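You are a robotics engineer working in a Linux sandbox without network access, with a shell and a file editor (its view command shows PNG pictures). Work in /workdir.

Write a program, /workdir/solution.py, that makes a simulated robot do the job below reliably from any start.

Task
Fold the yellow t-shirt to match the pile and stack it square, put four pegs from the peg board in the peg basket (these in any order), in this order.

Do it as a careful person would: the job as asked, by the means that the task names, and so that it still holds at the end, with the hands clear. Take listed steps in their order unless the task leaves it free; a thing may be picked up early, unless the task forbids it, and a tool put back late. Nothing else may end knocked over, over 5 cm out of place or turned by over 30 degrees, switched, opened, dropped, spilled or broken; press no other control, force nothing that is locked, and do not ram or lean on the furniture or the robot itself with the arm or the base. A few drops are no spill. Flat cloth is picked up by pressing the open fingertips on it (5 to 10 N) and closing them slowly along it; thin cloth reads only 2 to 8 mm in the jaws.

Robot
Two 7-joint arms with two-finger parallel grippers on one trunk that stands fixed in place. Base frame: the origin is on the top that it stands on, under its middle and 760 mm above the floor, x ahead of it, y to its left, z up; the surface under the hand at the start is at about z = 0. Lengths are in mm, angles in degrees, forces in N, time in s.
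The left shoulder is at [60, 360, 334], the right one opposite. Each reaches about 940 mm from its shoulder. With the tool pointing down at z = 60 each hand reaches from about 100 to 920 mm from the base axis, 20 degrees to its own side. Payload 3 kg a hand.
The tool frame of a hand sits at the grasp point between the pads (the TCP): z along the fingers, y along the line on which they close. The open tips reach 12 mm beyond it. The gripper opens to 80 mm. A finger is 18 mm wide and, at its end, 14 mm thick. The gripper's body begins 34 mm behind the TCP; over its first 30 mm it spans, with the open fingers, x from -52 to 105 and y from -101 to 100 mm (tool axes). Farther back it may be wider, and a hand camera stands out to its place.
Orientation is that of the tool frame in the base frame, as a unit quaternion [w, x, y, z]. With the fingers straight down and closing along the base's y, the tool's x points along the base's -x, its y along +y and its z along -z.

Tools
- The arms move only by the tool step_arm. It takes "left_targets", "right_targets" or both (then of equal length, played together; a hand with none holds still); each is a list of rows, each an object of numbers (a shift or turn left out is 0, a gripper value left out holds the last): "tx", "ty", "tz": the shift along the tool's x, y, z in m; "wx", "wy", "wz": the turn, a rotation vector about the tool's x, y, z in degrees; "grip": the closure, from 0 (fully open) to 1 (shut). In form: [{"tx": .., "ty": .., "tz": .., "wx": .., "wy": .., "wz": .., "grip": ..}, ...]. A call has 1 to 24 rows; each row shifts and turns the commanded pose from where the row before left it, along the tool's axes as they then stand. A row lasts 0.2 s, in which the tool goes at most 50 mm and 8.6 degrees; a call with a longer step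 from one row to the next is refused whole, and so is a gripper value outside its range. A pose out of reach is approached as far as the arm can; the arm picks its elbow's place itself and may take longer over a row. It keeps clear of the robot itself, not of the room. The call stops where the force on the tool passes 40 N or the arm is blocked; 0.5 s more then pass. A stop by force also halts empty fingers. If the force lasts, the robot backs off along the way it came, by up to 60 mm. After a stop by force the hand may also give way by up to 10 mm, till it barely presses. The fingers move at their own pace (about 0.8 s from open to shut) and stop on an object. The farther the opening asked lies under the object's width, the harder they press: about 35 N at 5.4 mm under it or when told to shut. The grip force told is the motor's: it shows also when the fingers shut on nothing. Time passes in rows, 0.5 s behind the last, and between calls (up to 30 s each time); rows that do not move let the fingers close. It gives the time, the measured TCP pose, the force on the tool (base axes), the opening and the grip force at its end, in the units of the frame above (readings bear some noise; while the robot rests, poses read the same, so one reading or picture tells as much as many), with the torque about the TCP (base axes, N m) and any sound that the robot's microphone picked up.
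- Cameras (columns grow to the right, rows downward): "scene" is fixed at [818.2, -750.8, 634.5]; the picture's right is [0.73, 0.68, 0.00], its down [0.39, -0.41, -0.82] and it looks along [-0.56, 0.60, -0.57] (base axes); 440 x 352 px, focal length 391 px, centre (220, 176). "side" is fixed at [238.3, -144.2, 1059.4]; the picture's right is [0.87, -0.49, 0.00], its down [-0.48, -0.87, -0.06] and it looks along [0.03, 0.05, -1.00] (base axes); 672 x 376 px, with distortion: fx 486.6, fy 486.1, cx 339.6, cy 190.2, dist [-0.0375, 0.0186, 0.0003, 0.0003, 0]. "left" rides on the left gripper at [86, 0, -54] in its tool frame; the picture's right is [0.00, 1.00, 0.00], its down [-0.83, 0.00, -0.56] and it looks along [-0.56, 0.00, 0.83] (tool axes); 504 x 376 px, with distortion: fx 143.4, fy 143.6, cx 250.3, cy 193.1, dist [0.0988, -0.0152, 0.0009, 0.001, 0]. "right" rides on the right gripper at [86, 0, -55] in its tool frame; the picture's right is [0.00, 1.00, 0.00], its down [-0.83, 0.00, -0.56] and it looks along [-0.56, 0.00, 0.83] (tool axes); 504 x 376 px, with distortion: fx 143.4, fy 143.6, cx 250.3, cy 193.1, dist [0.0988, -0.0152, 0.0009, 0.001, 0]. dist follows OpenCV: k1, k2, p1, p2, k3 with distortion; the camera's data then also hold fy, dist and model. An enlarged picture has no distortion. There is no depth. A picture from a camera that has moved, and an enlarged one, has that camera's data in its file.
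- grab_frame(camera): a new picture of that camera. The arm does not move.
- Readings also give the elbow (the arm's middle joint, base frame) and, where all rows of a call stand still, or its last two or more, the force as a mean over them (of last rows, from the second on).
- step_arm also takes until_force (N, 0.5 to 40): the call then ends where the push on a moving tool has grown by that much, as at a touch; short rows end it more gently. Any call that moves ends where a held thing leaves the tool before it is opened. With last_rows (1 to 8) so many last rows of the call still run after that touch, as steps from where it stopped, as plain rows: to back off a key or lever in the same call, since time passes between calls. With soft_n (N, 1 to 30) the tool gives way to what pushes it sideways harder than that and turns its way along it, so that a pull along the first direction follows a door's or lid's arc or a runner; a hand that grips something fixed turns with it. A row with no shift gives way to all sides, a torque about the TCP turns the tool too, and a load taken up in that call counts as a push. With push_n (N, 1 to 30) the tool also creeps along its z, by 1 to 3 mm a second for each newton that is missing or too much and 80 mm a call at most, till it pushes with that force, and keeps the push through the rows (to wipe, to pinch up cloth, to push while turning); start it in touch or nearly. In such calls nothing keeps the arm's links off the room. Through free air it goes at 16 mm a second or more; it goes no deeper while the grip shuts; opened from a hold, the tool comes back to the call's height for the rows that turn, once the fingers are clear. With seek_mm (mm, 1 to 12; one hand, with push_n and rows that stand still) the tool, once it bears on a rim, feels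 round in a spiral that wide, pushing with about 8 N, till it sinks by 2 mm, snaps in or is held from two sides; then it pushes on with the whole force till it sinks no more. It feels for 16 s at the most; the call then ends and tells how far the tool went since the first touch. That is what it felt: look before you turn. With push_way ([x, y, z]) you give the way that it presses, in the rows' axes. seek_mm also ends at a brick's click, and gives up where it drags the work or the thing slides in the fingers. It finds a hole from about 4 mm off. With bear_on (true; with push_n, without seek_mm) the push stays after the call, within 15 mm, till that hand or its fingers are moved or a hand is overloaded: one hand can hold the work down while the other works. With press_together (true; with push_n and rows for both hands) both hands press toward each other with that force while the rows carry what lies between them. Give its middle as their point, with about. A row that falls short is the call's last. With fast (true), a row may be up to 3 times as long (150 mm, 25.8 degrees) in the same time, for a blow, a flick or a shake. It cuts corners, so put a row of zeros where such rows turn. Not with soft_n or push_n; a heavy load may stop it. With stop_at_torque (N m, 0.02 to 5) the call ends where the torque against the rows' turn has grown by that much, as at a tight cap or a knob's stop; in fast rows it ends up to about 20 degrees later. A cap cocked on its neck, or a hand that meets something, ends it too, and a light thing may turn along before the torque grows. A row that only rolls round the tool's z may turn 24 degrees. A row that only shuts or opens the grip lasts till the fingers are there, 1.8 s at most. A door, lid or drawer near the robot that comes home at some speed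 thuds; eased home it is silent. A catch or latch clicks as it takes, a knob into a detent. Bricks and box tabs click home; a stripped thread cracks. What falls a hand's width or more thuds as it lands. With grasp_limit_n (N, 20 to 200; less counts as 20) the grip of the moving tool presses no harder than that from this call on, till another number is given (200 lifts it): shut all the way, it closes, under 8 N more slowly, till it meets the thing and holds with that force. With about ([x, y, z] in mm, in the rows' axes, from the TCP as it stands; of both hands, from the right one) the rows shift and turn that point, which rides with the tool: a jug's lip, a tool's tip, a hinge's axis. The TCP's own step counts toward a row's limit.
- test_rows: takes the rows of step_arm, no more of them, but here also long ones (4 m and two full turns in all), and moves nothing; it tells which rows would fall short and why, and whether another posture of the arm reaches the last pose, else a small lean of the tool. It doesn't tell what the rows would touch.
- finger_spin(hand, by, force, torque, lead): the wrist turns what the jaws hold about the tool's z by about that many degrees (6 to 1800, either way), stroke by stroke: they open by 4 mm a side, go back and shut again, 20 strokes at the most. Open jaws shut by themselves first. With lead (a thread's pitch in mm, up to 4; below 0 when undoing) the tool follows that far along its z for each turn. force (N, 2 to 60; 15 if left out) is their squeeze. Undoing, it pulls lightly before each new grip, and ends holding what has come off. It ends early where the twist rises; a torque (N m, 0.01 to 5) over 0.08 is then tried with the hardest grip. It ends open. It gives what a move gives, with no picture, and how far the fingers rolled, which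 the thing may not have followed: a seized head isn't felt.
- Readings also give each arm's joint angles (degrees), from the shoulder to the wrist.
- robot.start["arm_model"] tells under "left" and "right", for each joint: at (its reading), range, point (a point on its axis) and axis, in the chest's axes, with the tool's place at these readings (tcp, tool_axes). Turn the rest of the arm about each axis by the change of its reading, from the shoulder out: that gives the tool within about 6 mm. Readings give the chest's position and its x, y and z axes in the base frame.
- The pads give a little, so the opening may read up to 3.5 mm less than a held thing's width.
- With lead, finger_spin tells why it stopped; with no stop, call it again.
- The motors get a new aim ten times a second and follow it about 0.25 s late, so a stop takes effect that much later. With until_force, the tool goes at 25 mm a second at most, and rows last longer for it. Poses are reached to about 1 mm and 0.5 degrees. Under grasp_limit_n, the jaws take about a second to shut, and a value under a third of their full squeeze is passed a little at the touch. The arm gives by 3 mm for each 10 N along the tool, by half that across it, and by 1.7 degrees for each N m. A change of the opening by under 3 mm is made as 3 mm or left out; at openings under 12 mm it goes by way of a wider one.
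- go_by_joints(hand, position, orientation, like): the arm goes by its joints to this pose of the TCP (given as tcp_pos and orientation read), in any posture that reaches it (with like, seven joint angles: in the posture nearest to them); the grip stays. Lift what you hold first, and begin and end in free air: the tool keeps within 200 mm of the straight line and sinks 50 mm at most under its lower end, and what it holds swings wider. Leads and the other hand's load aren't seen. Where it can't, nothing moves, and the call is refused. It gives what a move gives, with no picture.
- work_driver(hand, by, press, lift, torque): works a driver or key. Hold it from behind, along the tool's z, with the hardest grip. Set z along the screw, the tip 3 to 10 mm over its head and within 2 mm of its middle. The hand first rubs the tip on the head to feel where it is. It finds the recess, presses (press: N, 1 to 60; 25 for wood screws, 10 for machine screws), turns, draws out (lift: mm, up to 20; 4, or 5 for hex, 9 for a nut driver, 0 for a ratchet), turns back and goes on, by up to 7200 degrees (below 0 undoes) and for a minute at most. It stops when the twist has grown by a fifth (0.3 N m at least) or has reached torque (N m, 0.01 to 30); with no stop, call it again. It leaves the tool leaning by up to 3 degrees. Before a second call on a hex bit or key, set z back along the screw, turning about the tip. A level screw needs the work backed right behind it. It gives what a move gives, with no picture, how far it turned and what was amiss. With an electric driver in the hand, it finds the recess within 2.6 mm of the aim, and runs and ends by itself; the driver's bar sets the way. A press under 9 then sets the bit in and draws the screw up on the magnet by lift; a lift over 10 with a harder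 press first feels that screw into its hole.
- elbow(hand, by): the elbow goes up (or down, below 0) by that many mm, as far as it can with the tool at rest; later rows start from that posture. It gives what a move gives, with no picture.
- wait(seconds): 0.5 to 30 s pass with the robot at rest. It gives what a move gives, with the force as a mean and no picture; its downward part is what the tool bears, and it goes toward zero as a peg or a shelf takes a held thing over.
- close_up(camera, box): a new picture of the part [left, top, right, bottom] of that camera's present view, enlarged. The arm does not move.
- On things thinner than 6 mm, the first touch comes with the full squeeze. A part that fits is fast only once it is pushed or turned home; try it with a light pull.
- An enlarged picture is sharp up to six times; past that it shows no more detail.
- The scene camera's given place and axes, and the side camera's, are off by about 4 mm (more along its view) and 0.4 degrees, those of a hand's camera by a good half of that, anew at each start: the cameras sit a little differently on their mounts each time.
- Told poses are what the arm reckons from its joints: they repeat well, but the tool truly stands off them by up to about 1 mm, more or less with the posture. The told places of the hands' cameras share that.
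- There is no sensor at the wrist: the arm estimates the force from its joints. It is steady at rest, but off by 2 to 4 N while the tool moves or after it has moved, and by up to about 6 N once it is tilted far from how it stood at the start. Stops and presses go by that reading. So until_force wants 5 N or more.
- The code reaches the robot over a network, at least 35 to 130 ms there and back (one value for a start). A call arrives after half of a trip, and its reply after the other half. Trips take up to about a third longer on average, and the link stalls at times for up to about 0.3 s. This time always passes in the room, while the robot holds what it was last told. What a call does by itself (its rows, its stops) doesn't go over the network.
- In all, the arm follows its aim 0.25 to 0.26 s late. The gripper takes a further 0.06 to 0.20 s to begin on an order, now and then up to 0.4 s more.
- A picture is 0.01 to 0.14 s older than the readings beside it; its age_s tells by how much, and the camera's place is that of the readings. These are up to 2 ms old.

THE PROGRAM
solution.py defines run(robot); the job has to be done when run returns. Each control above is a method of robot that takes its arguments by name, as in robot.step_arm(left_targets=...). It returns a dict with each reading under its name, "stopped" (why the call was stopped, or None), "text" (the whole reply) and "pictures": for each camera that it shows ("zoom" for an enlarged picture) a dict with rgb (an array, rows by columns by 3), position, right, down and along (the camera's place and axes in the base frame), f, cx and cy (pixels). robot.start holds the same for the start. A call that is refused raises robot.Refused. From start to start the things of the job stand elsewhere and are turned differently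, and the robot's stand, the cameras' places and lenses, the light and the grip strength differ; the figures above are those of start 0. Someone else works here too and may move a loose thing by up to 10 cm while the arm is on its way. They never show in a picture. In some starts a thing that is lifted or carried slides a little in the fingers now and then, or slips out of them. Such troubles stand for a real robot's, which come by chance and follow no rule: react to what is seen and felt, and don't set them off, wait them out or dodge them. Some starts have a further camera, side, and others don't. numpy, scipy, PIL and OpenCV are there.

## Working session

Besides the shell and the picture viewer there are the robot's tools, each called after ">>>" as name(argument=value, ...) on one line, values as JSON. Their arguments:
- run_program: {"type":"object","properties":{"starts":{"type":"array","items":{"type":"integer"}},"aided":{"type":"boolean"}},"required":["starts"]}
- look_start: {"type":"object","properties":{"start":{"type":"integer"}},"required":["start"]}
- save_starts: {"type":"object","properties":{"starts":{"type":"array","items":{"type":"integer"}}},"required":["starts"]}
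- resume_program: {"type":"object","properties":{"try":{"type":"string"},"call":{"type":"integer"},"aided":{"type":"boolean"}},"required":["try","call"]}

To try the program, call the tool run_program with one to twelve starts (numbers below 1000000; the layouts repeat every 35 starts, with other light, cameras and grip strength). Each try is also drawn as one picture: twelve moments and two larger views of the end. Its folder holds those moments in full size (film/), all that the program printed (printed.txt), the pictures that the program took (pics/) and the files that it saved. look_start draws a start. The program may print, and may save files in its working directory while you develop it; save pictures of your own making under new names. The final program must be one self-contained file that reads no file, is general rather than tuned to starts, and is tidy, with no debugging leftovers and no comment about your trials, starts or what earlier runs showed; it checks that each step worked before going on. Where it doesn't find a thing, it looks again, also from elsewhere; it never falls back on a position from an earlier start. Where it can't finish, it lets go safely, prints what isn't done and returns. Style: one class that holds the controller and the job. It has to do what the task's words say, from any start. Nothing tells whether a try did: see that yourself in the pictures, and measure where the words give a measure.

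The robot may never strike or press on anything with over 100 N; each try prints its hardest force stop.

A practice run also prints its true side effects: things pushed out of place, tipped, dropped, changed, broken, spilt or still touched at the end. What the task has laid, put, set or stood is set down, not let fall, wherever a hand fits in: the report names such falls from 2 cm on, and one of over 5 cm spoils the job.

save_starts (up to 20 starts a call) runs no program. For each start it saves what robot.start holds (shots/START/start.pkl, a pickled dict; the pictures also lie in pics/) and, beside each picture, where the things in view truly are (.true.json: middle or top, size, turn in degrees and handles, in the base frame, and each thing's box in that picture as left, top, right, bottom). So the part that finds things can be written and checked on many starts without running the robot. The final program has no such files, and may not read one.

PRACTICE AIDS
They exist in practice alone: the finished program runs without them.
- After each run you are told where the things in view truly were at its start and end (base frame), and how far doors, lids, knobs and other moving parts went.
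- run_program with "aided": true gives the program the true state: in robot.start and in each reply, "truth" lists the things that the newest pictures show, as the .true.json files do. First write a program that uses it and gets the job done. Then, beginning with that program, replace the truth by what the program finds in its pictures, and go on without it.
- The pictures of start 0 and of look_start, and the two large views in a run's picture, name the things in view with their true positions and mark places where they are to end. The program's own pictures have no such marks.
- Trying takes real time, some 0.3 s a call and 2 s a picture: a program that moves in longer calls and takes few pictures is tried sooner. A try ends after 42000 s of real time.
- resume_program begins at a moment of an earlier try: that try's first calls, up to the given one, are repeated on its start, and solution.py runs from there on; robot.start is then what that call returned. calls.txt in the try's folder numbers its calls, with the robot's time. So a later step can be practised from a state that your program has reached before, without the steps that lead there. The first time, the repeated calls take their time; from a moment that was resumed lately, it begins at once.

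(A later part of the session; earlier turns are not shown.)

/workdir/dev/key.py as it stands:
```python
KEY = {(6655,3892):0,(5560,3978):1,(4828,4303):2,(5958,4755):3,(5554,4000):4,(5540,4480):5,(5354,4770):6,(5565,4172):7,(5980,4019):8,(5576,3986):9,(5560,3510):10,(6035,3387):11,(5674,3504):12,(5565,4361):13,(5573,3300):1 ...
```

View /workdir/tmp/o.jpg

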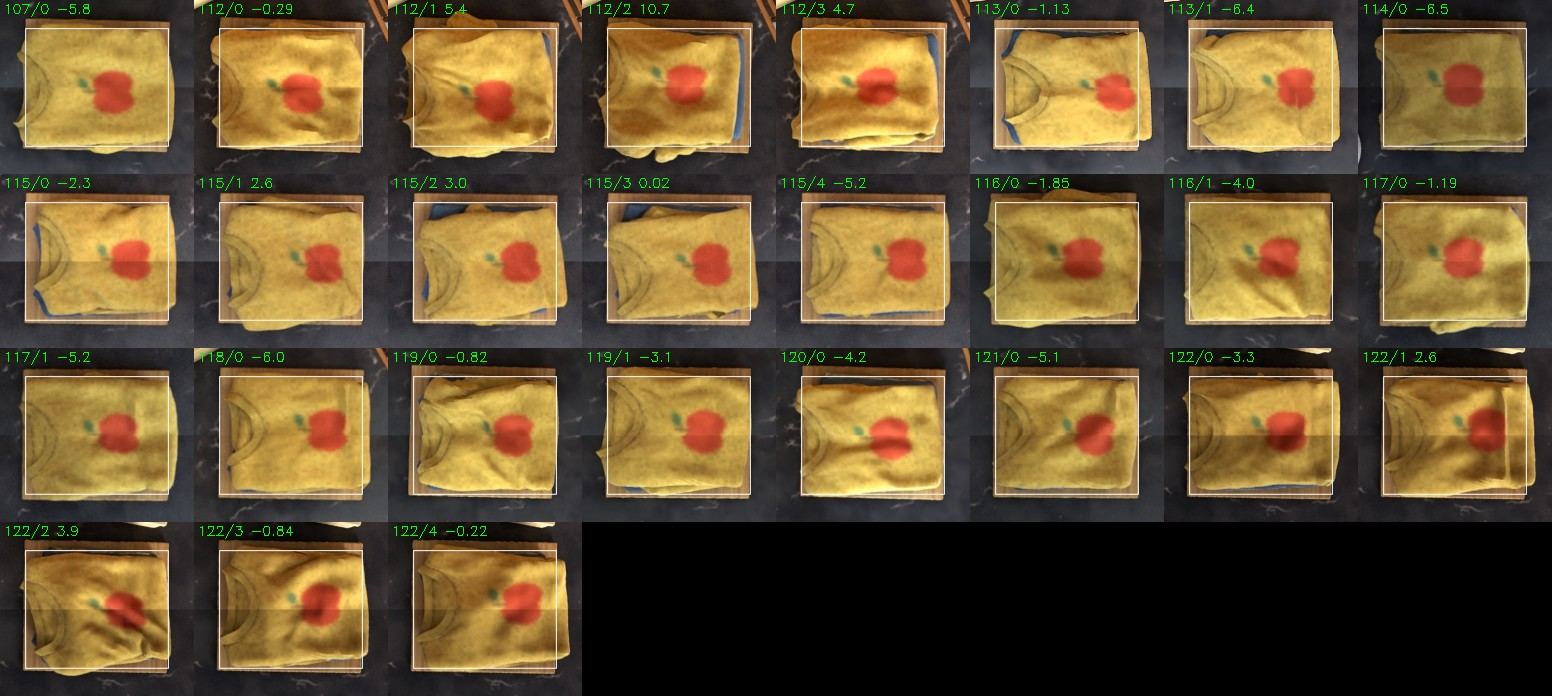

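```bash
cd /workdir; ls; wc -l src/*.py; cat build.py
```

```text
build.py
dev
keep
mo.py
mo2.py
mo3.py
mont.py
ov.sh
pics
runs
shots
solution.py
src
src_013
src_014
src_015
src_016
src_017
src_018
src_019
src_020
src_021
src_024
src_025
src_026
start0
tmp
  369 src/a_geo.py
  234 src/b_move.py
  591 src/c_cloth.py
  219 src/d_pegs.py
 1413 total
"""build.py final | dev [variants.py]"""
import sys, re
src = open('/workdir/src/a_geo.py').read() + '\n\n' + ''.join(open(f'/workdir/src/{n}.py').read() for n in ('b_move', 'c_cloth', 'd_pegs'))
if sys.argv[1] == 'final':
    src = re.sub(r"^ *self\.(note|keep|saw|show|blame|zoom|spy|peek|portrait)\(.*\n", '', src, flags=re.M)
    src = re.sub(r" or VARY\('once', False\)", '', src)
    src = re.sub(r"VARY\('\w+', ([^()]+)\)", r'\1', src)
    out = sys.argv[2] if len(sys.argv) > 2 else '/workdir/solution.py'
else:
    src = src.replace('contextlib.suppress(RuntimeError)', 'self.blaming()')
    src = src.replace('class Job:', open('/workdir/dev/hooks.py').read() + open('/workdir/dev/key.py').read() + '\nclass Job(Debug):')
    src = src[:src.index('def run(robot):')] + open(sys.argv[2]).read() + '''
def run(robot):
    st = KEY.get((round(robot.start['left_tcp_pos'][0]*10), round(robot.start['right_tcp_pos'][0]*10)))
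    CHOICE.update(variant(st)); j = Job(robot); j.note('variant', st, CHOICE)
    try: main(j)
    except Exception:
        j.note(traceback.format_exc()); print('crash')
'''
    out = '/workdir/solution.py'
compile(src, 'solution.py', 'exec'); open(out, 'w').write(src); print(len(src.split('\n')), 'lines')
```

```bash
cd /workdir; cat src/c_cloth.py
```

```text
    # Handling cloth

    def crowding(self, pos, yaw, lean):
        """How deep the gripper's body would dip into a thing as high as the basket, beside the shirt."""
        body = pos + BODY @ attitude(yaw, lean).T
        return np.max((RIM + 6 - body[:, 2]) * (sample(self.room, body[:, :2]) < 15), initial=0)

    def nip(self, hands, gap):
        """Presses the open fingertips on the cloth and shuts them. Cramped arms ease off first, or they may chatter."""
        cramped = any(norm(self.lean[h]) > 4 and norm(wrist(h, self.tcp(h), self.lean[h])) < 310 for h in hands)
        self.play({h: [(*self.pose[h], g) for g in 4 * [gap] + [gap if cramped else 0]] for h in hands}, push_n=7)
        if cramped:
            self.note('EASE', hands)
            self.play({h: [(self.tcp(h) + (0, 0, 1.5), self.pose[h][1], g) for g in (None, 0)] for h in hands})
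        weak = [hand for hand in hands if self.holds(hand) and self.reading[hand + '_grip_force'] < 7.5]
        if weak:
            self.note('WEAK', weak)
            self.go(*({hand: dict(gap=g) for hand in weak} for g in (1.6, 0)))

    def pinch(self, spots, gap, z=22, twist=75, thick=0):
        """Pinches up the cloth at {hand: (spot, yaw)}, and tries again where the jaws hold less than thick."""
        leans, low = {}, max(z - 20, 16)
        for hand, (spot, yaw) in spots.items():
            tilts = [reachable(hand, at(spot, z), tilt * heading(yaw), heading(yaw)) for tilt in (0, -8, 8, -14, 14)]
            leans[hand] = min(tilts, key=lambda lean: self.crowding(at(spot, low), yaw, lean) + 0.2 * norm(lean))
        if len(spots) == 2 and norm(spots['left'][0] - spots['right'][0]) < 155:
            shared = sum(reachable(hand, at(spot, z + 26), way=heading(yaw)) for hand, (spot, yaw) in spots.items())
            leans = dict.fromkeys(spots, shared)
        tight = any(sample(self.room, spot) < 50 or self.crowding(at(spot, low), yaw, leans[hand]) > 0
                    for hand, (spot, yaw) in spots.items())

        def down_to(height, speed):
            return dict({h: dict(pos=at(spots[h][0], height), lean=leans[h]) for h in spots}, speed=speed)

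        def over(aside):
            return {hand: dict(pos=self.above(hand, spot + (0, aside.get(hand, 0))), yaw=yaw, lean=leans[hand], gap=gap)
                    for hand, (spot, yaw) in spots.items()}

        legs = [over({})]
        if len(spots) == 2:
            left, right = (spots[hand][0][1] for hand in HANDS)
            lacking, share = 260 - (left - right), np.clip(0.5 - (left + right) / 400, 0, 1)
            if lacking > 0:
                legs = [over(dict(left=share * lacking, right=(share - 1) * lacking)), dict(over({}), speed=220)]
        self.travel(*legs, twist=twist)
        if tight:
            self.go(down_to(max(z + 26, 72), 250))
            self.feel(down_to(z, 25))
            if max(self.tcp(hand)[2] for hand in spots) > z + 22:
                raise RuntimeError('something is in the way of a hand')
        else:
            self.go(down_to(z + 26, 250), down_to(z, 80))
        empty = list(spots)
        for wider in 0, 8, 14:
            if wider:
                self.note('MISSED', empty)
                self.set_jaws(empty, gap + wider)
                self.go(self.shifted(empty, (0, 0, 5), 50))
            with contextlib.suppress(RuntimeError):
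                self.nip(empty, gap + wider)
            empty = [hand for hand in spots if not self.holds(hand) or self.opening(hand) < thick]
            if not empty or self.reading['stopped'] and max(norm(leans[hand]) for hand in empty) > 15:
                break
        if not all(map(self.holds, spots)):
            raise RuntimeError('the cloth is not caught')

    def check_hold(self, hands=HANDS):
        if not all(map(self.holds, hands)):
            raise RuntimeError('the cloth has slipped')

    def carry(self, *legs):
        """Runs legs with cloth in both hands. If they are stopped, the last two are tried once more, slowly."""
        try:
            self.go(*legs)
        except RuntimeError:
            self.blame()
            self.check_hold()
            self.go(*(dict(leg, speed=0.6 * leg['speed']) for leg in legs[-2:]))

    def line(self, middle, direction, length, z, lean=(0, 0), **more):
        """A leg that puts the hands at the ends of a level line, the left hand at the end that it points to."""
        return dict({hand: dict(pos=at(middle + SIDE[hand] * length / 2 * heading(direction), z), lean=lean,
                                yaw=direction - 90 - SIDE[hand] * (90 - self.toe)) for hand in HANDS}, **more)

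    def span(self):
        """Middle, direction and length of the line between the hands."""
        left, right = self.tcp('left')[:2], self.tcp('right')[:2]
        return (left + right) / 2, wrap(angle(left - right), 90), norm(left - right)

    def hoist(self, left, right, gap, goal, turn_to):
        """Pinches the shirt at two spots and lifts it until it hangs free, with the hands' middle over goal."""
        direction = wrap(angle(left - right), 90)
        self.toe = 52 if norm(left - right) > 250 and max(left[0], right[0]) < 235 else 0
        self.shunned += [left, right]
        self.pinch(dict(left=(left, direction - 180 + self.toe), right=(right, direction - self.toe)), gap)
        middle, direction, length = self.span()
        middle[0] = np.clip(240, middle[0], middle[0] + 60)
        lift = self.line(middle, direction, length, 75, speed=300)
        middle, direction = middle + (0, 0.25 * (self.mid - middle[1])), 0.7 * direction + 27
        self.go(lift, *(self.line(middle + (goal - middle) * t * t, direction + (turn_to - direction) * t, length,
                                  110 + 375 * t, speed=400) for t in np.linspace(0, 1, 4)))
        self.check_hold()
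        self.shunned = []

    def stretch(self, most):
        """Draws the hands apart until the cloth between them is taut; gives a length that just keeps it so."""
        middle, direction, length = self.span()
        if length > most - 8:
            return min(length, most + 8)
        taut = self.go(self.line(middle, direction, most, self.tcp('left')[2], speed=25), until_force=5)
        self.check_hold()
        return self.span()[2] - (30 if taut else 0)

    def put_down(self, gap, step):
        self.ends, self.last = [self.tcp(hand)[:2] for hand in HANDS], [step] + self.last[:4]
        self.set_jaws(HANDS, gap)

    def trail(self, hand):
        """Lays what one hand holds along the middle of the lane."""
        up = dict(pos=self.above(hand, self.tcp(hand), max(self.tcp(hand)[2], 470)))
        self.go({hand: up, 'speed': 300}, {OTHER[hand]: self.parked(OTHER[hand])},
                {hand: dict(pos=at((260, self.mid), 440), yaw=-SIDE[hand] * 90), 'speed': 300},
                {hand: dict(pos=at((self.edge - 90, self.mid), 60)), 'speed': 250})
        self.set_jaws([hand], 36)

    def recover(self):
        """After a failed step, puts down whatever cloth the hands still hold."""
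        self.ends, self.last = None, []
        held = [hand for hand in HANDS if self.holds(hand) and self.tcp(hand)[2] > 110]
        with contextlib.suppress(RuntimeError):
            if len(held) == 1:
                self.trail(*held)
            elif held:
                middle, length = np.array([380, self.mid]), min(self.span()[2], 300)
                self.go(self.line(middle - (80, 0), 90, length, max(self.tcp('left')[2], 300), speed=300),
                        self.line(middle + (80, 0), 90, length, 70, speed=250))
        self.set_jaws(HANDS, 36)

    # Opening the shirt out

    def usable(self, spots):
        """Which spots the hands can get at and have not just failed at."""
        spots = np.asarray(spots)
        fine = (sample(self.room, spots) > 42) & (spots[..., 0] > 140) & (spots[..., 0] < self.edge - 8)
        barred = [(spot, 35) for spot in self.shunned] + [(SHOULDER[hand], 225) for hand in HANDS]
        return np.all([fine, *(norm(spots - spot, axis=-1) > radius for spot, radius in barred)], 0)

    def handhold(self, cloth, tip, depth):
        """A usable spot that far inside a tip of the cloth, or a little farther, or None."""
        spots = np.array([inward(cloth, tip, depth + more) for more in range(0, 50, 7)])
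        fine = self.usable(spots) & (sample(cloth, spots) > 0.5)
        return spots[fine.argmax()] if fine.any() else None

    def extremities(self, cloth):
        """Two spots to spread the shirt by: what hung lowest and what was taken last, else the two farthest out."""
        tips = [(self.handhold(cloth, tip, 16), 150 * bluntness) for tip, bluntness in corners(cloth)]
        tips = [tip for tip in tips if tip[0] is not None]
        if self.ends and len(tips) > 1:
            across = heading(angle(self.ends[0] - self.ends[1]) + 90)
            lowest = max(tips, key=lambda tip: abs((tip[0] - self.ends[0]) @ across) - tip[1])[0]
            for end in self.ends[self.newer], self.ends[1 - self.newer]:
                taken = min(tips, key=lambda tip: norm(tip[0] - end) + tip[1])[0]
                if suits_both_hands(taken - lowest):
                    return lowest, taken
        ring = np.array([inward(cloth, point, 17) for point in outline(cloth)[::3]])
        ring = ring[self.usable(ring)]
        reach = norm(ring - GRID[cloth].mean(0), axis=1)
        pairs = np.where(suits_both_hands(ring[:, None] - ring), 100 * reach[:, None] + reach, 0)
        return ring[list(np.unravel_index(pairs.argmax(), pairs.shape))] if pairs.any() else None

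    def sleeves(self, cloth, hem):
        """A spot on each sleeve, or on its shoulder where it is tucked in; first the one that stands out more."""
        ring = outline(cloth)
        v, u = axes(hem['way']) @ (ring - np.mean(hem['corners'], 0)).T
        reaches = [np.where(v > 0.55 * v.max(), side * u + 0.3 * v, -np.inf) for side in (1, -1)]
        spots = [self.handhold(cloth, ring[reach.argmax()], 16) for reach in sorted(reaches, key=max, reverse=True)]
        return spots if all(spot is not None for spot in spots) and suits_both_hands(spots[0] - spots[1]) else None

    def spread(self, first, second, step, swap=None):
        """Holds the shirt up taut by two spots, the first in the left hand unless swapped, and lays it down ahead."""
        if abs(first[1] - second[1]) > 0.3 * norm(first - second):
            swap = first[1] < second[1]
        elif swap is None:
            swap = (first[0] > second[0]) == (first[1] + second[1] > 0)
        self.hoist(*((second, first) if swap else (first, second)), 36, (240, self.mid / 2), 90)
        length = min(self.stretch(480), 462)
        near, high = np.interp(length, (300, 490), (150, 200)), np.interp(length, (300, 490), (430, 340))
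        far, low = self.edge - 45, np.interp(length, (300, 360), (35, 70))
        self.go(self.line((near, self.mid / 2), 90, length, high + 40, speed=250),
                self.line((near + 15, self.mid / 2), 90, length, high, speed=250),
                self.line((far - 50, self.mid), 90, length, low + 60, speed=280),
                self.line((far, self.mid), 90, min(length, max(np.ptp(self.lane) - 80, 300)), low, speed=200))
        self.put_down(36, step)
        self.newer = int(swap)

    def toss(self, cloth):
        """Takes the shirt by one spot and trails it along the lane, so that it falls in a new way."""
        depth = np.minimum(CELL * ndi.distance_transform_edt(cloth), 25) + np.minimum(self.room, 120) / 4
        spot = GRID[cloth][(depth[cloth] + 50 * self.usable(GRID[cloth])).argmax()]
        hand = 'left' if spot[1] > -120 else 'right'
        self.shunned.append(spot)
        self.clear()
        self.pinch({hand: (spot, -SIDE[hand] * 90)}, 40, z=26)
        self.trail(hand)
        self.ends, self.last, self.shunned = None, [], []

    def turn(self, left, right):
        """Lays the hem down along the lane, so that the hands can take it the other way round."""
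        direction = 0 if self.mid < 0 else 180
        middle, onward = np.array([390, self.mid]), heading(direction + 90)
        self.hoist(left, right, 30, middle - 60 * onward, direction)
        length = self.span()[2]
        self.go(*(self.line(middle + way * onward, direction, length, z, speed=speed)
                  for way, z, speed in ((-110, 330, 300), (40, 105, 250), (100, 28, 200))))
        self.put_down(30, 'turn')

    def lay_by_hem(self, left, right):
        """Draws the shirt in over the table's edge by its hem, to lie where its sleeves have most room."""
        def fit(place):
            shape = (near, place[0]) + np.r_[SHIRT, SHIRT * (1, -1)] @ axes(place[1])
            return np.minimum(sample(self.room, shape), 50).sum() - 0.3 * abs(place[0]) - abs(place[1])

        near = max(self.edge - 412, 192)
        y, way = max(itertools.product(range(-45, 46, 5), range(-10, 11, 2)), key=fit)
        self.note('lay at', near, y, way)

        def line(ahead, z, speed):
            return self.line((near, y) + ahead * heading(way), way + 90, length, z, speed=speed)

        self.hoist(left, right, 30, (near, y) + 360 * heading(way), way + 90)
        length = self.stretch(292)
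        self.carry(line(485, 470, 250), line(470, 390, 200), line(55, 80, 250), line(0, 26, 150))
        self.put_down(30, 'lay')

    def find_hem(self, cloth):
        """The likeliest hem: its corners, the way into the shirt, and whether it hung opposite the hands. Or None."""
        found, held = [], self.last[:1] in (['turn'], ['lay'])
        for unlike, p, q, way in straight_ends(cloth):
            if unlike > 0.42:
                continue
            middle = (p + q) / 2
            long = not held and ((GRID[cloth] - middle) @ heading(way)).max() > 335
            shape = pattern(cloth, middle, way) if long else None
            parallel = self.ends and abs(wrap(angle(p - q) - angle(self.ends[0] - self.ends[1]), 0, 180)) < 25
            from_hands = abs((middle - np.mean(self.ends, 0)) @ heading(way)) if parallel else np.nan
            self.note('pair', p, q, 'unlike %.2f' % unlike, from_hands, shape)
            hem = dict(corners=(p, q), way=way, hung=not held and from_hands > 130)
            if shape and shape['length'] > 345 and shape['width'] < 335 and shape['misfit'] < 7:
                found.append((unlike + shape['misfit'] / 25 - 0.35, hem))
            elif from_hands < 60 if held else hem['hung'] and not (shape and shape['width'] > 345):
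                found.append((unlike, hem))
        if held and not found:
            ring = outline(cloth)
            p, q = (ring[norm(ring - end, axis=1).argmin()] for end in self.ends)
            found.append((0, dict(corners=(p, q), way=way_in(cloth, p, q), hung=False)))
        return min(found, key=lambda hem: hem[0])[1] if found else None

    def whole(self, cloth, hem):
        """Whether the shirt has its full width behind a hem, so that the corners are those of its side seams."""
        p, q = hem['corners']
< truncated lines 261-336 >
...rn_over(self, goals, leans):
        """Carries what the hands hold through an arc to {hand: goal}."""
        starts = {hand: self.tcp(hand)[:2] for hand in goals}

        def place(hand, t):
            run = goals[hand][:2] - starts[hand]
            height = 18 + (goals[hand][2] - 18) * t / np.pi + 0.41 * norm(run) * np.sin(t)
            return at(starts[hand] + run * (1 - np.cos(t)) / 2, height)

        arc = [dict({hand: dict(pos=place(hand, t), lean=lean) for hand in goals}, speed=160)
               for t, lean in zip(np.radians([30, 60, 90, 125, 155, 180]), leans)]
        self.go(*arc[:3])
        self.check_hold(goals)
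        self.go(*arc[3:])

    def draw_off(self, shifts):
        """Lets go of the cloth and draws the hands off it by {hand: shift}."""
        self.set_jaws(shifts, 16)
        self.go({hand: dict(pos=self.tcp(hand) + by, lean=self.lean[hand]) for hand, by in shifts.items()}
                | dict(speed=100))

    def draw_in(self, hand, hem, way):
        """Pulls a held sleeve on across the back until that hand's camera shows the fold far enough in."""
        out = SIDE[hand] * heading(way + 90)
        for _ in range(3):
            image, seen = flatten(self.photo(hand, box(hem + 305 * heading(way) + 110 * out, 110, 90)), 12)
            yellow = parts(grow(tones(image, seen)[2], 2, -4, 2), 2000)
            if not yellow:
                return
            edges = side_edge(yellow[0], hem, way, SIDE[hand], np.arange(220, 390, CELL))
            excess = max(np.percentile(edges, 70), edges.max() - 12) - VARY('fold', FOLD)
            pull = min(2 * excess, (self.tcp(hand)[:2] - hem) @ out + 45)
            self.note('held edge', hand, (self.tcp(hand)[:2] - hem) @ out, edges[::10], 'excess', excess)
            self.keep('held', image=image, mask=yellow[0], frame=(hem, way))
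            if pull < 10:
                return
            self.go(self.shifted([hand], at(-pull / 2 * out, 8), 120), self.shifted([hand], at(-pull * out, 0), 120))

    def fold_side(self, hand, cloth, hem, way):
        """Folds in the side toward that hand, which takes the sleeve while the other takes the hem's corner."""
        along, out = heading(way), SIDE[hand] * heading(way + 90)
        for attempt in range(4):
            ring = outline(cloth)
            u, v = (ring - hem) @ out, (ring - hem) @ along
            beyond = u > FOLD + 26
            if not beyond.any():
                return cloth
            beyond &= sample(self.room, ring) > 12 + 16 * attempt
            spots, low, high = {}, beyond & (v < 200), beyond & (v >= 200)
            if high.any():
                spots[hand] = inward(cloth, ring[high][(u + 0.3 * v)[high].argmax()], 16), way - SIDE[hand] * 90
            if low.any():
                corner = ring[low][(u - 0.5 * v)[low].argmax()] + 16 * along - (7 + 9 * attempt) * out
                corner += np.clip(2 * (202 + 8 * attempt - norm(corner - SHOULDER[hand])), 0, 40) * along
                if all(norm(corner - spot) > 250 for spot, _ in spots.values()):
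                    yaws = way + SIDE[hand] * np.array([180, 168, 156, 144])
                    roomy = (yaw for yaw in yaws if off_stand(hand, at(corner, 0), yaw, (0, 0)) > 112)
                    spots[OTHER[hand]] = corner, next(roomy, yaws[-1])
            if not spots:
                break
            self.keep('flip', marks=[spot for spot, _ in spots.values()])
            goals = {}
            for taker, (spot, _) in spots.items():
                flap = (spot - hem) @ out - FOLD
                if taker == hand:
                    run, height = max(2 * flap - min(VARY('slack', 66), 0.7 * flap), 50), 40
                else:
                    taper = np.interp((spot - hem) @ along, (60, 160), (50, 0))
                    run, height = np.clip(VARY('run', 132), 2 * flap - 8, 2 * flap + taper), 30
                goals[taker] = at(spot - run * out, height)
            try:
                if len(spots) == 1:
                    self.clear()
                self.pinch(spots, 30)
                self.turn_over(goals, np.outer([5, 10, 16, 20, 20, 20], out))
                if hand in spots:
                    self.draw_in(hand, hem, way)
                self.draw_off({taker: at(-18 * out, 16) if taker == hand else at(-32 * out, 5) for taker in spots})
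            except RuntimeError:
                self.blame()
                self.set_jaws(HANDS, 30)
            cloth = self.look(12)
            self.note('free edge', hand, side_edge(cloth, hem, way, SIDE[hand], np.arange(220, 390, 20)), 'low', side_edge(cloth, hem, way, SIDE[hand], np.arange(20, 220, 40)))
        if ((outline(cloth) - hem) @ out).max() > FOLD + 30:
            raise RuntimeError('a side does not stay folded in')
        return cloth

    def take_near_end(self, cloth, way, length, side, inset, gap, z, thick=0):
        """Pinches folded cloth of about that length by its near corners. Gives far end, axis and the sides' lengths."""
        middle, way, size = rectangle(cloth, way, 12)
        v, u = axes(way) @ (GRID[cloth] - middle).T
        sticking_out = max(abs(u).max() - size[1] / 2, abs(v).max() - size[0] / 2 - 8)
        self.note('shape', middle, way, size, 'out', sticking_out)
        self.keep('strip' if length > 300 else 'packet')
        if abs(size - (length, PILE_SIZE[1])).max() > VARY('size', 26) or sticking_out > VARY('out', 20):
            raise RuntimeError('the folded shirt is out of shape')
        low, high = np.percentile(u[v < 50 - size[0] / 2], [3, 97])
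        sides = (low + high) / 2 + np.clip((high - low) / 2 - 11, 62, side) * np.array([1, -1])
        ends = [v[abs(u - side) < 5].min(initial=20 - size[0] / 2) for side in sides]
        spots = {hand: (middle + (end + inset, side) @ axes(way), way - SIDE[hand] * 90)
                 for hand, end, side in zip(HANDS, ends, sides)}
        far = v[abs(u) < 70].max() - 3
        self.note('spots', spots, 'sides', sides, 'ends', ends, 'far', far, 'length', far - np.mean(ends))
        self.pinch(spots, gap, z, 45, thick)
        return middle + far * heading(way), way, far - np.array(ends)

    def fold_hem_up(self, cloth, way):
        """Folds the hem up onto the back, leaving the shirt a little longer than those on the pile."""
        top, way, _ = self.take_near_end(cloth, way, 416, 66, VARY('hd', 18), VARY('hg', 42), 26)
        ahead, aside = axes(way) @ (top - self.span()[0])
        run = (2 * (ahead - PACKET - VARY('half', 15)), aside) @ axes(way)
        goals = {hand: at(self.tcp(hand)[:2] + run, VARY('hz', 50)) for hand in HANDS}
        self.turn_over(goals, np.outer([18, 30, 30, 26, 18, 12], -heading(way)))
        self.draw_off(dict.fromkeys(HANDS, at(18 * unit(run), 16)))

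    def lift_packet(self, cloth, way):
        """Takes the folded shirt by its fold and lifts it until it hangs free. Gives how far below each hand."""
        _, way, lengths = self.take_near_end(cloth, way, PACKET, VARY('pu', 72), VARY('pd', 16), VARY('pg', 44), 36, VARY('thick', 4.5))
        (middle, direction, width), self.toe = self.span(), 0
        over = np.maximum(middle + 100 * heading(way), (0, min(middle[1] + 40, 35)))
        rise = (self.line(middle + 15 * heading(way), direction, width, 110, speed=150),
                self.line(over, direction, width, PILE_TOP + lengths.mean() + 35, speed=200))
        for leg in rise:
            leg['right']['lean'] = -23 * heading(way)
        self.carry(*rise)
        self.check_hold()
        self.zoom('hang', [*self.span()[0], 170], 190)
        return lengths + VARY('hang', 16)

    def collar_end(self, pile, way):
        """Where the collar end of the half-laid shirt lies: ahead of the pile's near edge and left of its axis."""
        lengths, sides, tips = np.arange(-190, 0, CELL), [], []
        for hand in HANDS:
            corner = pile + (-100, SIDE[hand] * 75) @ axes(way)
            image, seen = flatten(self.photo(hand, np.add(box(corner, 140, 140), (0, 0, PILE_TOP))), PILE_TOP + 8)
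            yellow = grow(tones(image, seen)[2], 2, -6, 4)
            self.keep('half' + hand[0], image=image, mask=yellow)
            edges = side_edge(yellow, pile, way, SIDE[hand], lengths)
            tip = min((edges > 8).argmax(), 60)
            sides.append(np.median(edges[tip + 14:tip + 27]))
            middle = window(yellow, pile, way, lengths, SIDE[hand] * np.arange(0, 60, 4))
            tips.append(np.percentile(lengths[middle.argmax(0)], 25))
        self.note('collar end', sides, tips)
        return np.mean(tips) + 114, (sides[0] - sides[1]) / 2 if 130 < sum(sides) < 225 else 0

    def lay_on_pile(self, pile, way, hangs):
        """Sets the hanging shirt's collar on the pile's near edge, true to it, and lays the rest out away from it."""
        along, width, near, low = heading(way), self.span()[2], VARY('tip', 6) - hangs.mean() / 2, VARY('low', 42)

        def line(laid, lean=0.0, ahead=0.0, **more):
            heights = low + (hangs + 12 - low) * (1 - laid)
            spots = pile + np.c_[near + ahead + hangs - heights, (width / 2, -width / 2)] @ axes(way)
            return dict({hand: dict(pos=at(spot, PILE_TOP + z), yaw=way - SIDE[hand] * 90, lean=-lean * along)
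                         for hand, spot, z in zip(HANDS, spots, heights)}, **more)

        def cramped(lean):
            return any(strain(hand, pose['pos'], pose['lean']) or off_stand('left', **pose) < 100
                       for hand, pose in line(0, lean).items())

        lean = next((lean for lean in range(0, 45, 5) if not cramped(lean)), 45)
        low += 1.2 * max(max(norm(reachable(hand, pose['pos'])) for hand, pose in line(1).items()) - 20, 0)
        self.note('lean', lean, 'low', low, 'hangs', hangs, 'near', near)
        self.carry(line(0, lean / 2, 100, speed=180))
        for corrections in range(3):
            self.go(line(0, lean, speed=120), line(0, lean, rows=2), line(0.58, lean / 3, speed=130))
            self.check_hold()
            short, aside = self.collar_end(pile, way) if corrections < 2 else (0, 0)
            if short < 9 and abs(aside) < 7.5:
                break
            self.go(line(0, lean, speed=150))
            hangs = hangs - np.clip(short, 0, 26) + np.clip(0.42 * aside, -14, 14) * np.array([-1, 1])
        self.go(line(0.94, speed=130), line(1, speed=80))
        self.set_jaws(HANDS, VARY('loose', 22))
        self.go(self.shifted(HANDS, at(VARY('draw', 6) * along, 45), 120), line(0.1, ahead=130, speed=300))

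    def smooth_down(self, pile, way):
        """Strokes the stacked shirt toward its fold with the open fingertips, to lay the fold flat."""
        def over(ahead, height, speed):
            return dict(left=dict(pos=at(pile + ahead * heading(way), height), yaw=way, gap=80), speed=speed)

        self.clear(left=over(25, 160, 0)['left'])
        self.go(over(25, PILE_TOP + 46, 120), over(115, PILE_TOP + 41, 70), over(130, 170, 200))

    def stack_faults(self, pile, way):
        """By how many mm the stacked shirt misses being neat, below 0 if it is. Each side is seen from right above."""
        views, creases = [], []
        for side in 1, -1:
            pic = self.overhead(pile + side * 100 * heading(way + 90) + (20, -59), 480, 250, 250)
            image, seen = flatten(pic, PILE_TOP + 16)
            views.append(tones(image, seen)[1:])
            creases.append(creasing(image, *views[-1][1:], (GRID - pile) @ heading(way) > 10))
            self.keep('stack' if side > 0 else 'stackr', pic, image, views[-1][1])
        blue, yellow, red = np.where((GRID - pile) @ heading(way + 90) > 0, *views)
        cloth = find_cloth(yellow, red)
        self.portrait(pile, way)
        if cloth is None or area(cloth & red) < 800:
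            return np.inf
        if area(grow(blue, -4) & ~grow(cloth, 26) & (norm(GRID - pile, axis=2) < 170)) > 600:
            return np.inf
        cloth = grow(cloth, -2)
        middle, direction, size = rectangle(cloth, way, 15)
        shape = middle + np.array(box((0, 0), *size / 2))[:, :2] @ axes(direction)
        edges = abs(abs((shape - pile) @ axes(way).T) - PILE_SIZE / 2).max()
        sticking_out = (abs((outline(cloth) - middle) @ axes(direction).T) - size / 2).max(0)
        off_middle = abs((GRID[cloth & red].mean(0) - middle) @ heading(direction + 90))
        self.note('stack', (middle - pile) @ axes(way).T, direction - way, size, 'edges', edges, 'out', sticking_out, 'red', area(cloth & red), off_middle, 'creases', creases)
        return max(edges - 25, *(abs(size - PILE_SIZE) - 25), *(sticking_out - (18, 15)), off_middle - 22,
                   10 * (np.mean(creases) - 1))

    def take_back(self, pile, way):
        """Takes the shirt off the pile by its top layer, if it is seen there, and lays it in the lane again."""
        for _ in range(4):
            image, seen = flatten(self.overhead(pile, 480, 230, 230), PILE_TOP + 16)
            cloth = find_cloth(*tones(image, seen)[2:])
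            spots = [] if cloth is None else GRID[grow(cloth, -30) & (norm(GRID - pile, axis=2) < 90)]
            self.note('on pile', len(spots))
            if not len(spots):
                return
            spot = spots[norm(spots - pile - 50 * heading(way), axis=1).argmin()]
            with contextlib.suppress(RuntimeError):
                self.clear(left=dict(pos=at(spot, 200), yaw=way - 90, gap=36))
                self.pinch(dict(left=(spot, way - 90)), 36, PILE_TOP + 40)
                self.trail('left')
            self.recover()
        raise RuntimeError('the shirt does not come off the pile')

    def insist(self, step, z, way):
        """Does a step on the cloth as it is seen at that height; after a failure it lets go and tries once more."""
        try:
            return step(self.look(z), way)
        except RuntimeError:
            self.blame()
            self.recover()
            return step(self.look(z), way)

    def fold_shirt(self):
        """Folds and stacks the shirt, and begins anew unless it is neat with some margin. Tells whether it is neat."""
        self.survey()
        pile = None
        for margin in VARY('margins', MARGINS):
            with contextlib.suppress(RuntimeError):
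                if pile:
                    self.take_back(*pile)
                cloth, shape = self.open_out()
                for hand in 'left', 'right', 'left':
                    cloth = self.fold_side(hand, cloth, shape['hem'], shape['way'])
                self.insist(self.fold_hem_up, 12, shape['way'])
                pile = self.find_pile()
                self.lay_on_pile(*pile, self.insist(self.lift_packet, 22, shape['way']))
                self.smooth_down(*pile)
                faults = self.stack_faults(*pile)
                self.note('RESULT', faults)
                if margin is None or faults <= -margin:
                    return faults <= 0
            self.recover()
        return False
```

```bash
cd /workdir; sed -n 258,338p src/c_cloth.py
```

```text
    def whole(self, cloth, hem):
        """Whether the shirt has its full width behind a hem, so that the corners are those of its side seams."""
        p, q = hem['corners']
        rows = window(cloth, (p + q) / 2, hem['way'], np.arange(20, 150, 4), np.arange(-200, 200, CELL))
        widths = CELL * rows.sum(1)
        self.note('whole', norm(p - q), np.median(widths), widths.min())
        return min(norm(p - q) - 272, np.median(widths) - 305, widths.min() - 284) > -2 * self.ease

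    def smooth(self, hem):
        """Whether the trunk of a shirt that was laid by its hem has no more than a ridge or two."""
        trunk = np.mean(hem['corners'], 0) + (patch((0, 0), 115, CELL) * (1.28, 1) + (182, 0)) @ axes(hem['way'])
        plain = sample(grow(self.red | self.leaf, 14), trunk) < 0.5
        self.note('smooth', 1000 * np.percentile(sample(self.shading, trunk)[plain], [50, 90, 99]))
        return np.percentile(sample(self.shading, trunk)[plain], 90) < 0.036 + 0.003 * self.ease

    def face_up(self, cloth, way):
        """Whether the front is up at the hem: the print shows, and not upside down on a part folded back."""
        if np.ptp(GRID[cloth] @ heading(way)) > 370:
            return area(self.red) > 800
        back = area(self.leaf) > 12 and (GRID[self.leaf].mean(0) - GRID[self.red].mean(0)) @ heading(way) < 0
        return area(self.red) > 1400 and not back

    def wrong_way_round(self, cloth, way, left, right):
        """Whether the shirt would come to lie face up if the left hand took the first spot and the right the second."""
        return (heading(angle(left - right) - 90) @ heading(way) < 0) != self.face_up(cloth, way)

    def shake(self, cloth, hem, true):
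        """Takes one step toward a flat shirt: by the hem if that is true, else by the sleeves or by what sticks out."""
        left, right = (self.handhold(cloth, corner, 14) for corner in hem['corners']) if true else (None, None)
        if left is not None and right is not None:
            turned = self.last[0] == 'turn'
            if turned:
                swap = norm(left - self.ends[0]) < norm(right - self.ends[0])
            else:
                swap = self.wrong_way_round(cloth, hem['way'], left, right)
            left, right = (right, left) if swap else (left, right)
            self.keep('hem', marks=[left, right], ends=self.ends)
            if turned or abs(wrap(angle(left - right) - 90)) < 108:
                return self.lay_by_hem(left, right)
            return self.turn(right, left)
        spots = self.sleeves(cloth, hem) if hem and self.last[:1] != ['sleeves'] else None
        if spots is not None:
            self.keep('sleeves', marks=spots, ends=self.ends)
            return self.spread(*spots, 'sleeves', self.wrong_way_round(cloth, hem['way'], *spots))
        spots = self.extremities(cloth)
        self.keep('spread', marks=() if spots is None else spots, ends=self.ends)
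        stuck = spots is None or len(self.shunned) > 5 or self.last == 5 * ['spread']
        return self.toss(cloth) if stuck else self.spread(*spots, 'spread')

    def ready(self, shape):
        """Whether a pattern is that of the whole shirt, face down, with its collar away from the robot."""
        self.note('pattern', shape)
        return (area(self.red) < 500 and abs(wrap(shape['way'])) < 22 and 405 - self.ease < shape['length'] < 445
                and shape['misfit'] < 4.8 + 0.1 * self.ease and abs(shape['skew']) < 22 + self.ease)

    def open_out(self):
        """Works the shirt until it lies ready to fold, asking less of it as time goes by. Gives outline and pattern."""
        for looks in range(VARY('looks', 20)):
            cloth, self.ease = self.look(), max(looks - 7, 0)
            hem = self.find_hem(cloth)
            self.note('look', self.last, 'red', area(self.red), 'leaf', area(self.leaf), 'hem', hem)
            if hem and self.last[:1] == ['lay']:
                true = self.whole(cloth, hem) and self.smooth(hem)
                shape = pattern(cloth, np.mean(hem['corners'], 0), hem['way']) if true else None
                if true and self.ready(shape):
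                    return cloth, shape
                true = true and self.last[:2] != ['lay', 'lay']
            else:
                true = hem and (self.last[:1] == ['turn'] or hem['hung'] and self.whole(cloth, hem))
            try:
                self.shake(cloth, hem, true)
            except RuntimeError:
                self.blame()
                self.recover()
        raise RuntimeError('the shirt does not come open')

    # Folding and stacking

    def turn_over(self, goals, leans):
        """Carries what the hands hold through an arc to {hand: goal}."""
        starts = {hand: self.tcp(hand)[:2] for hand in goals}
```

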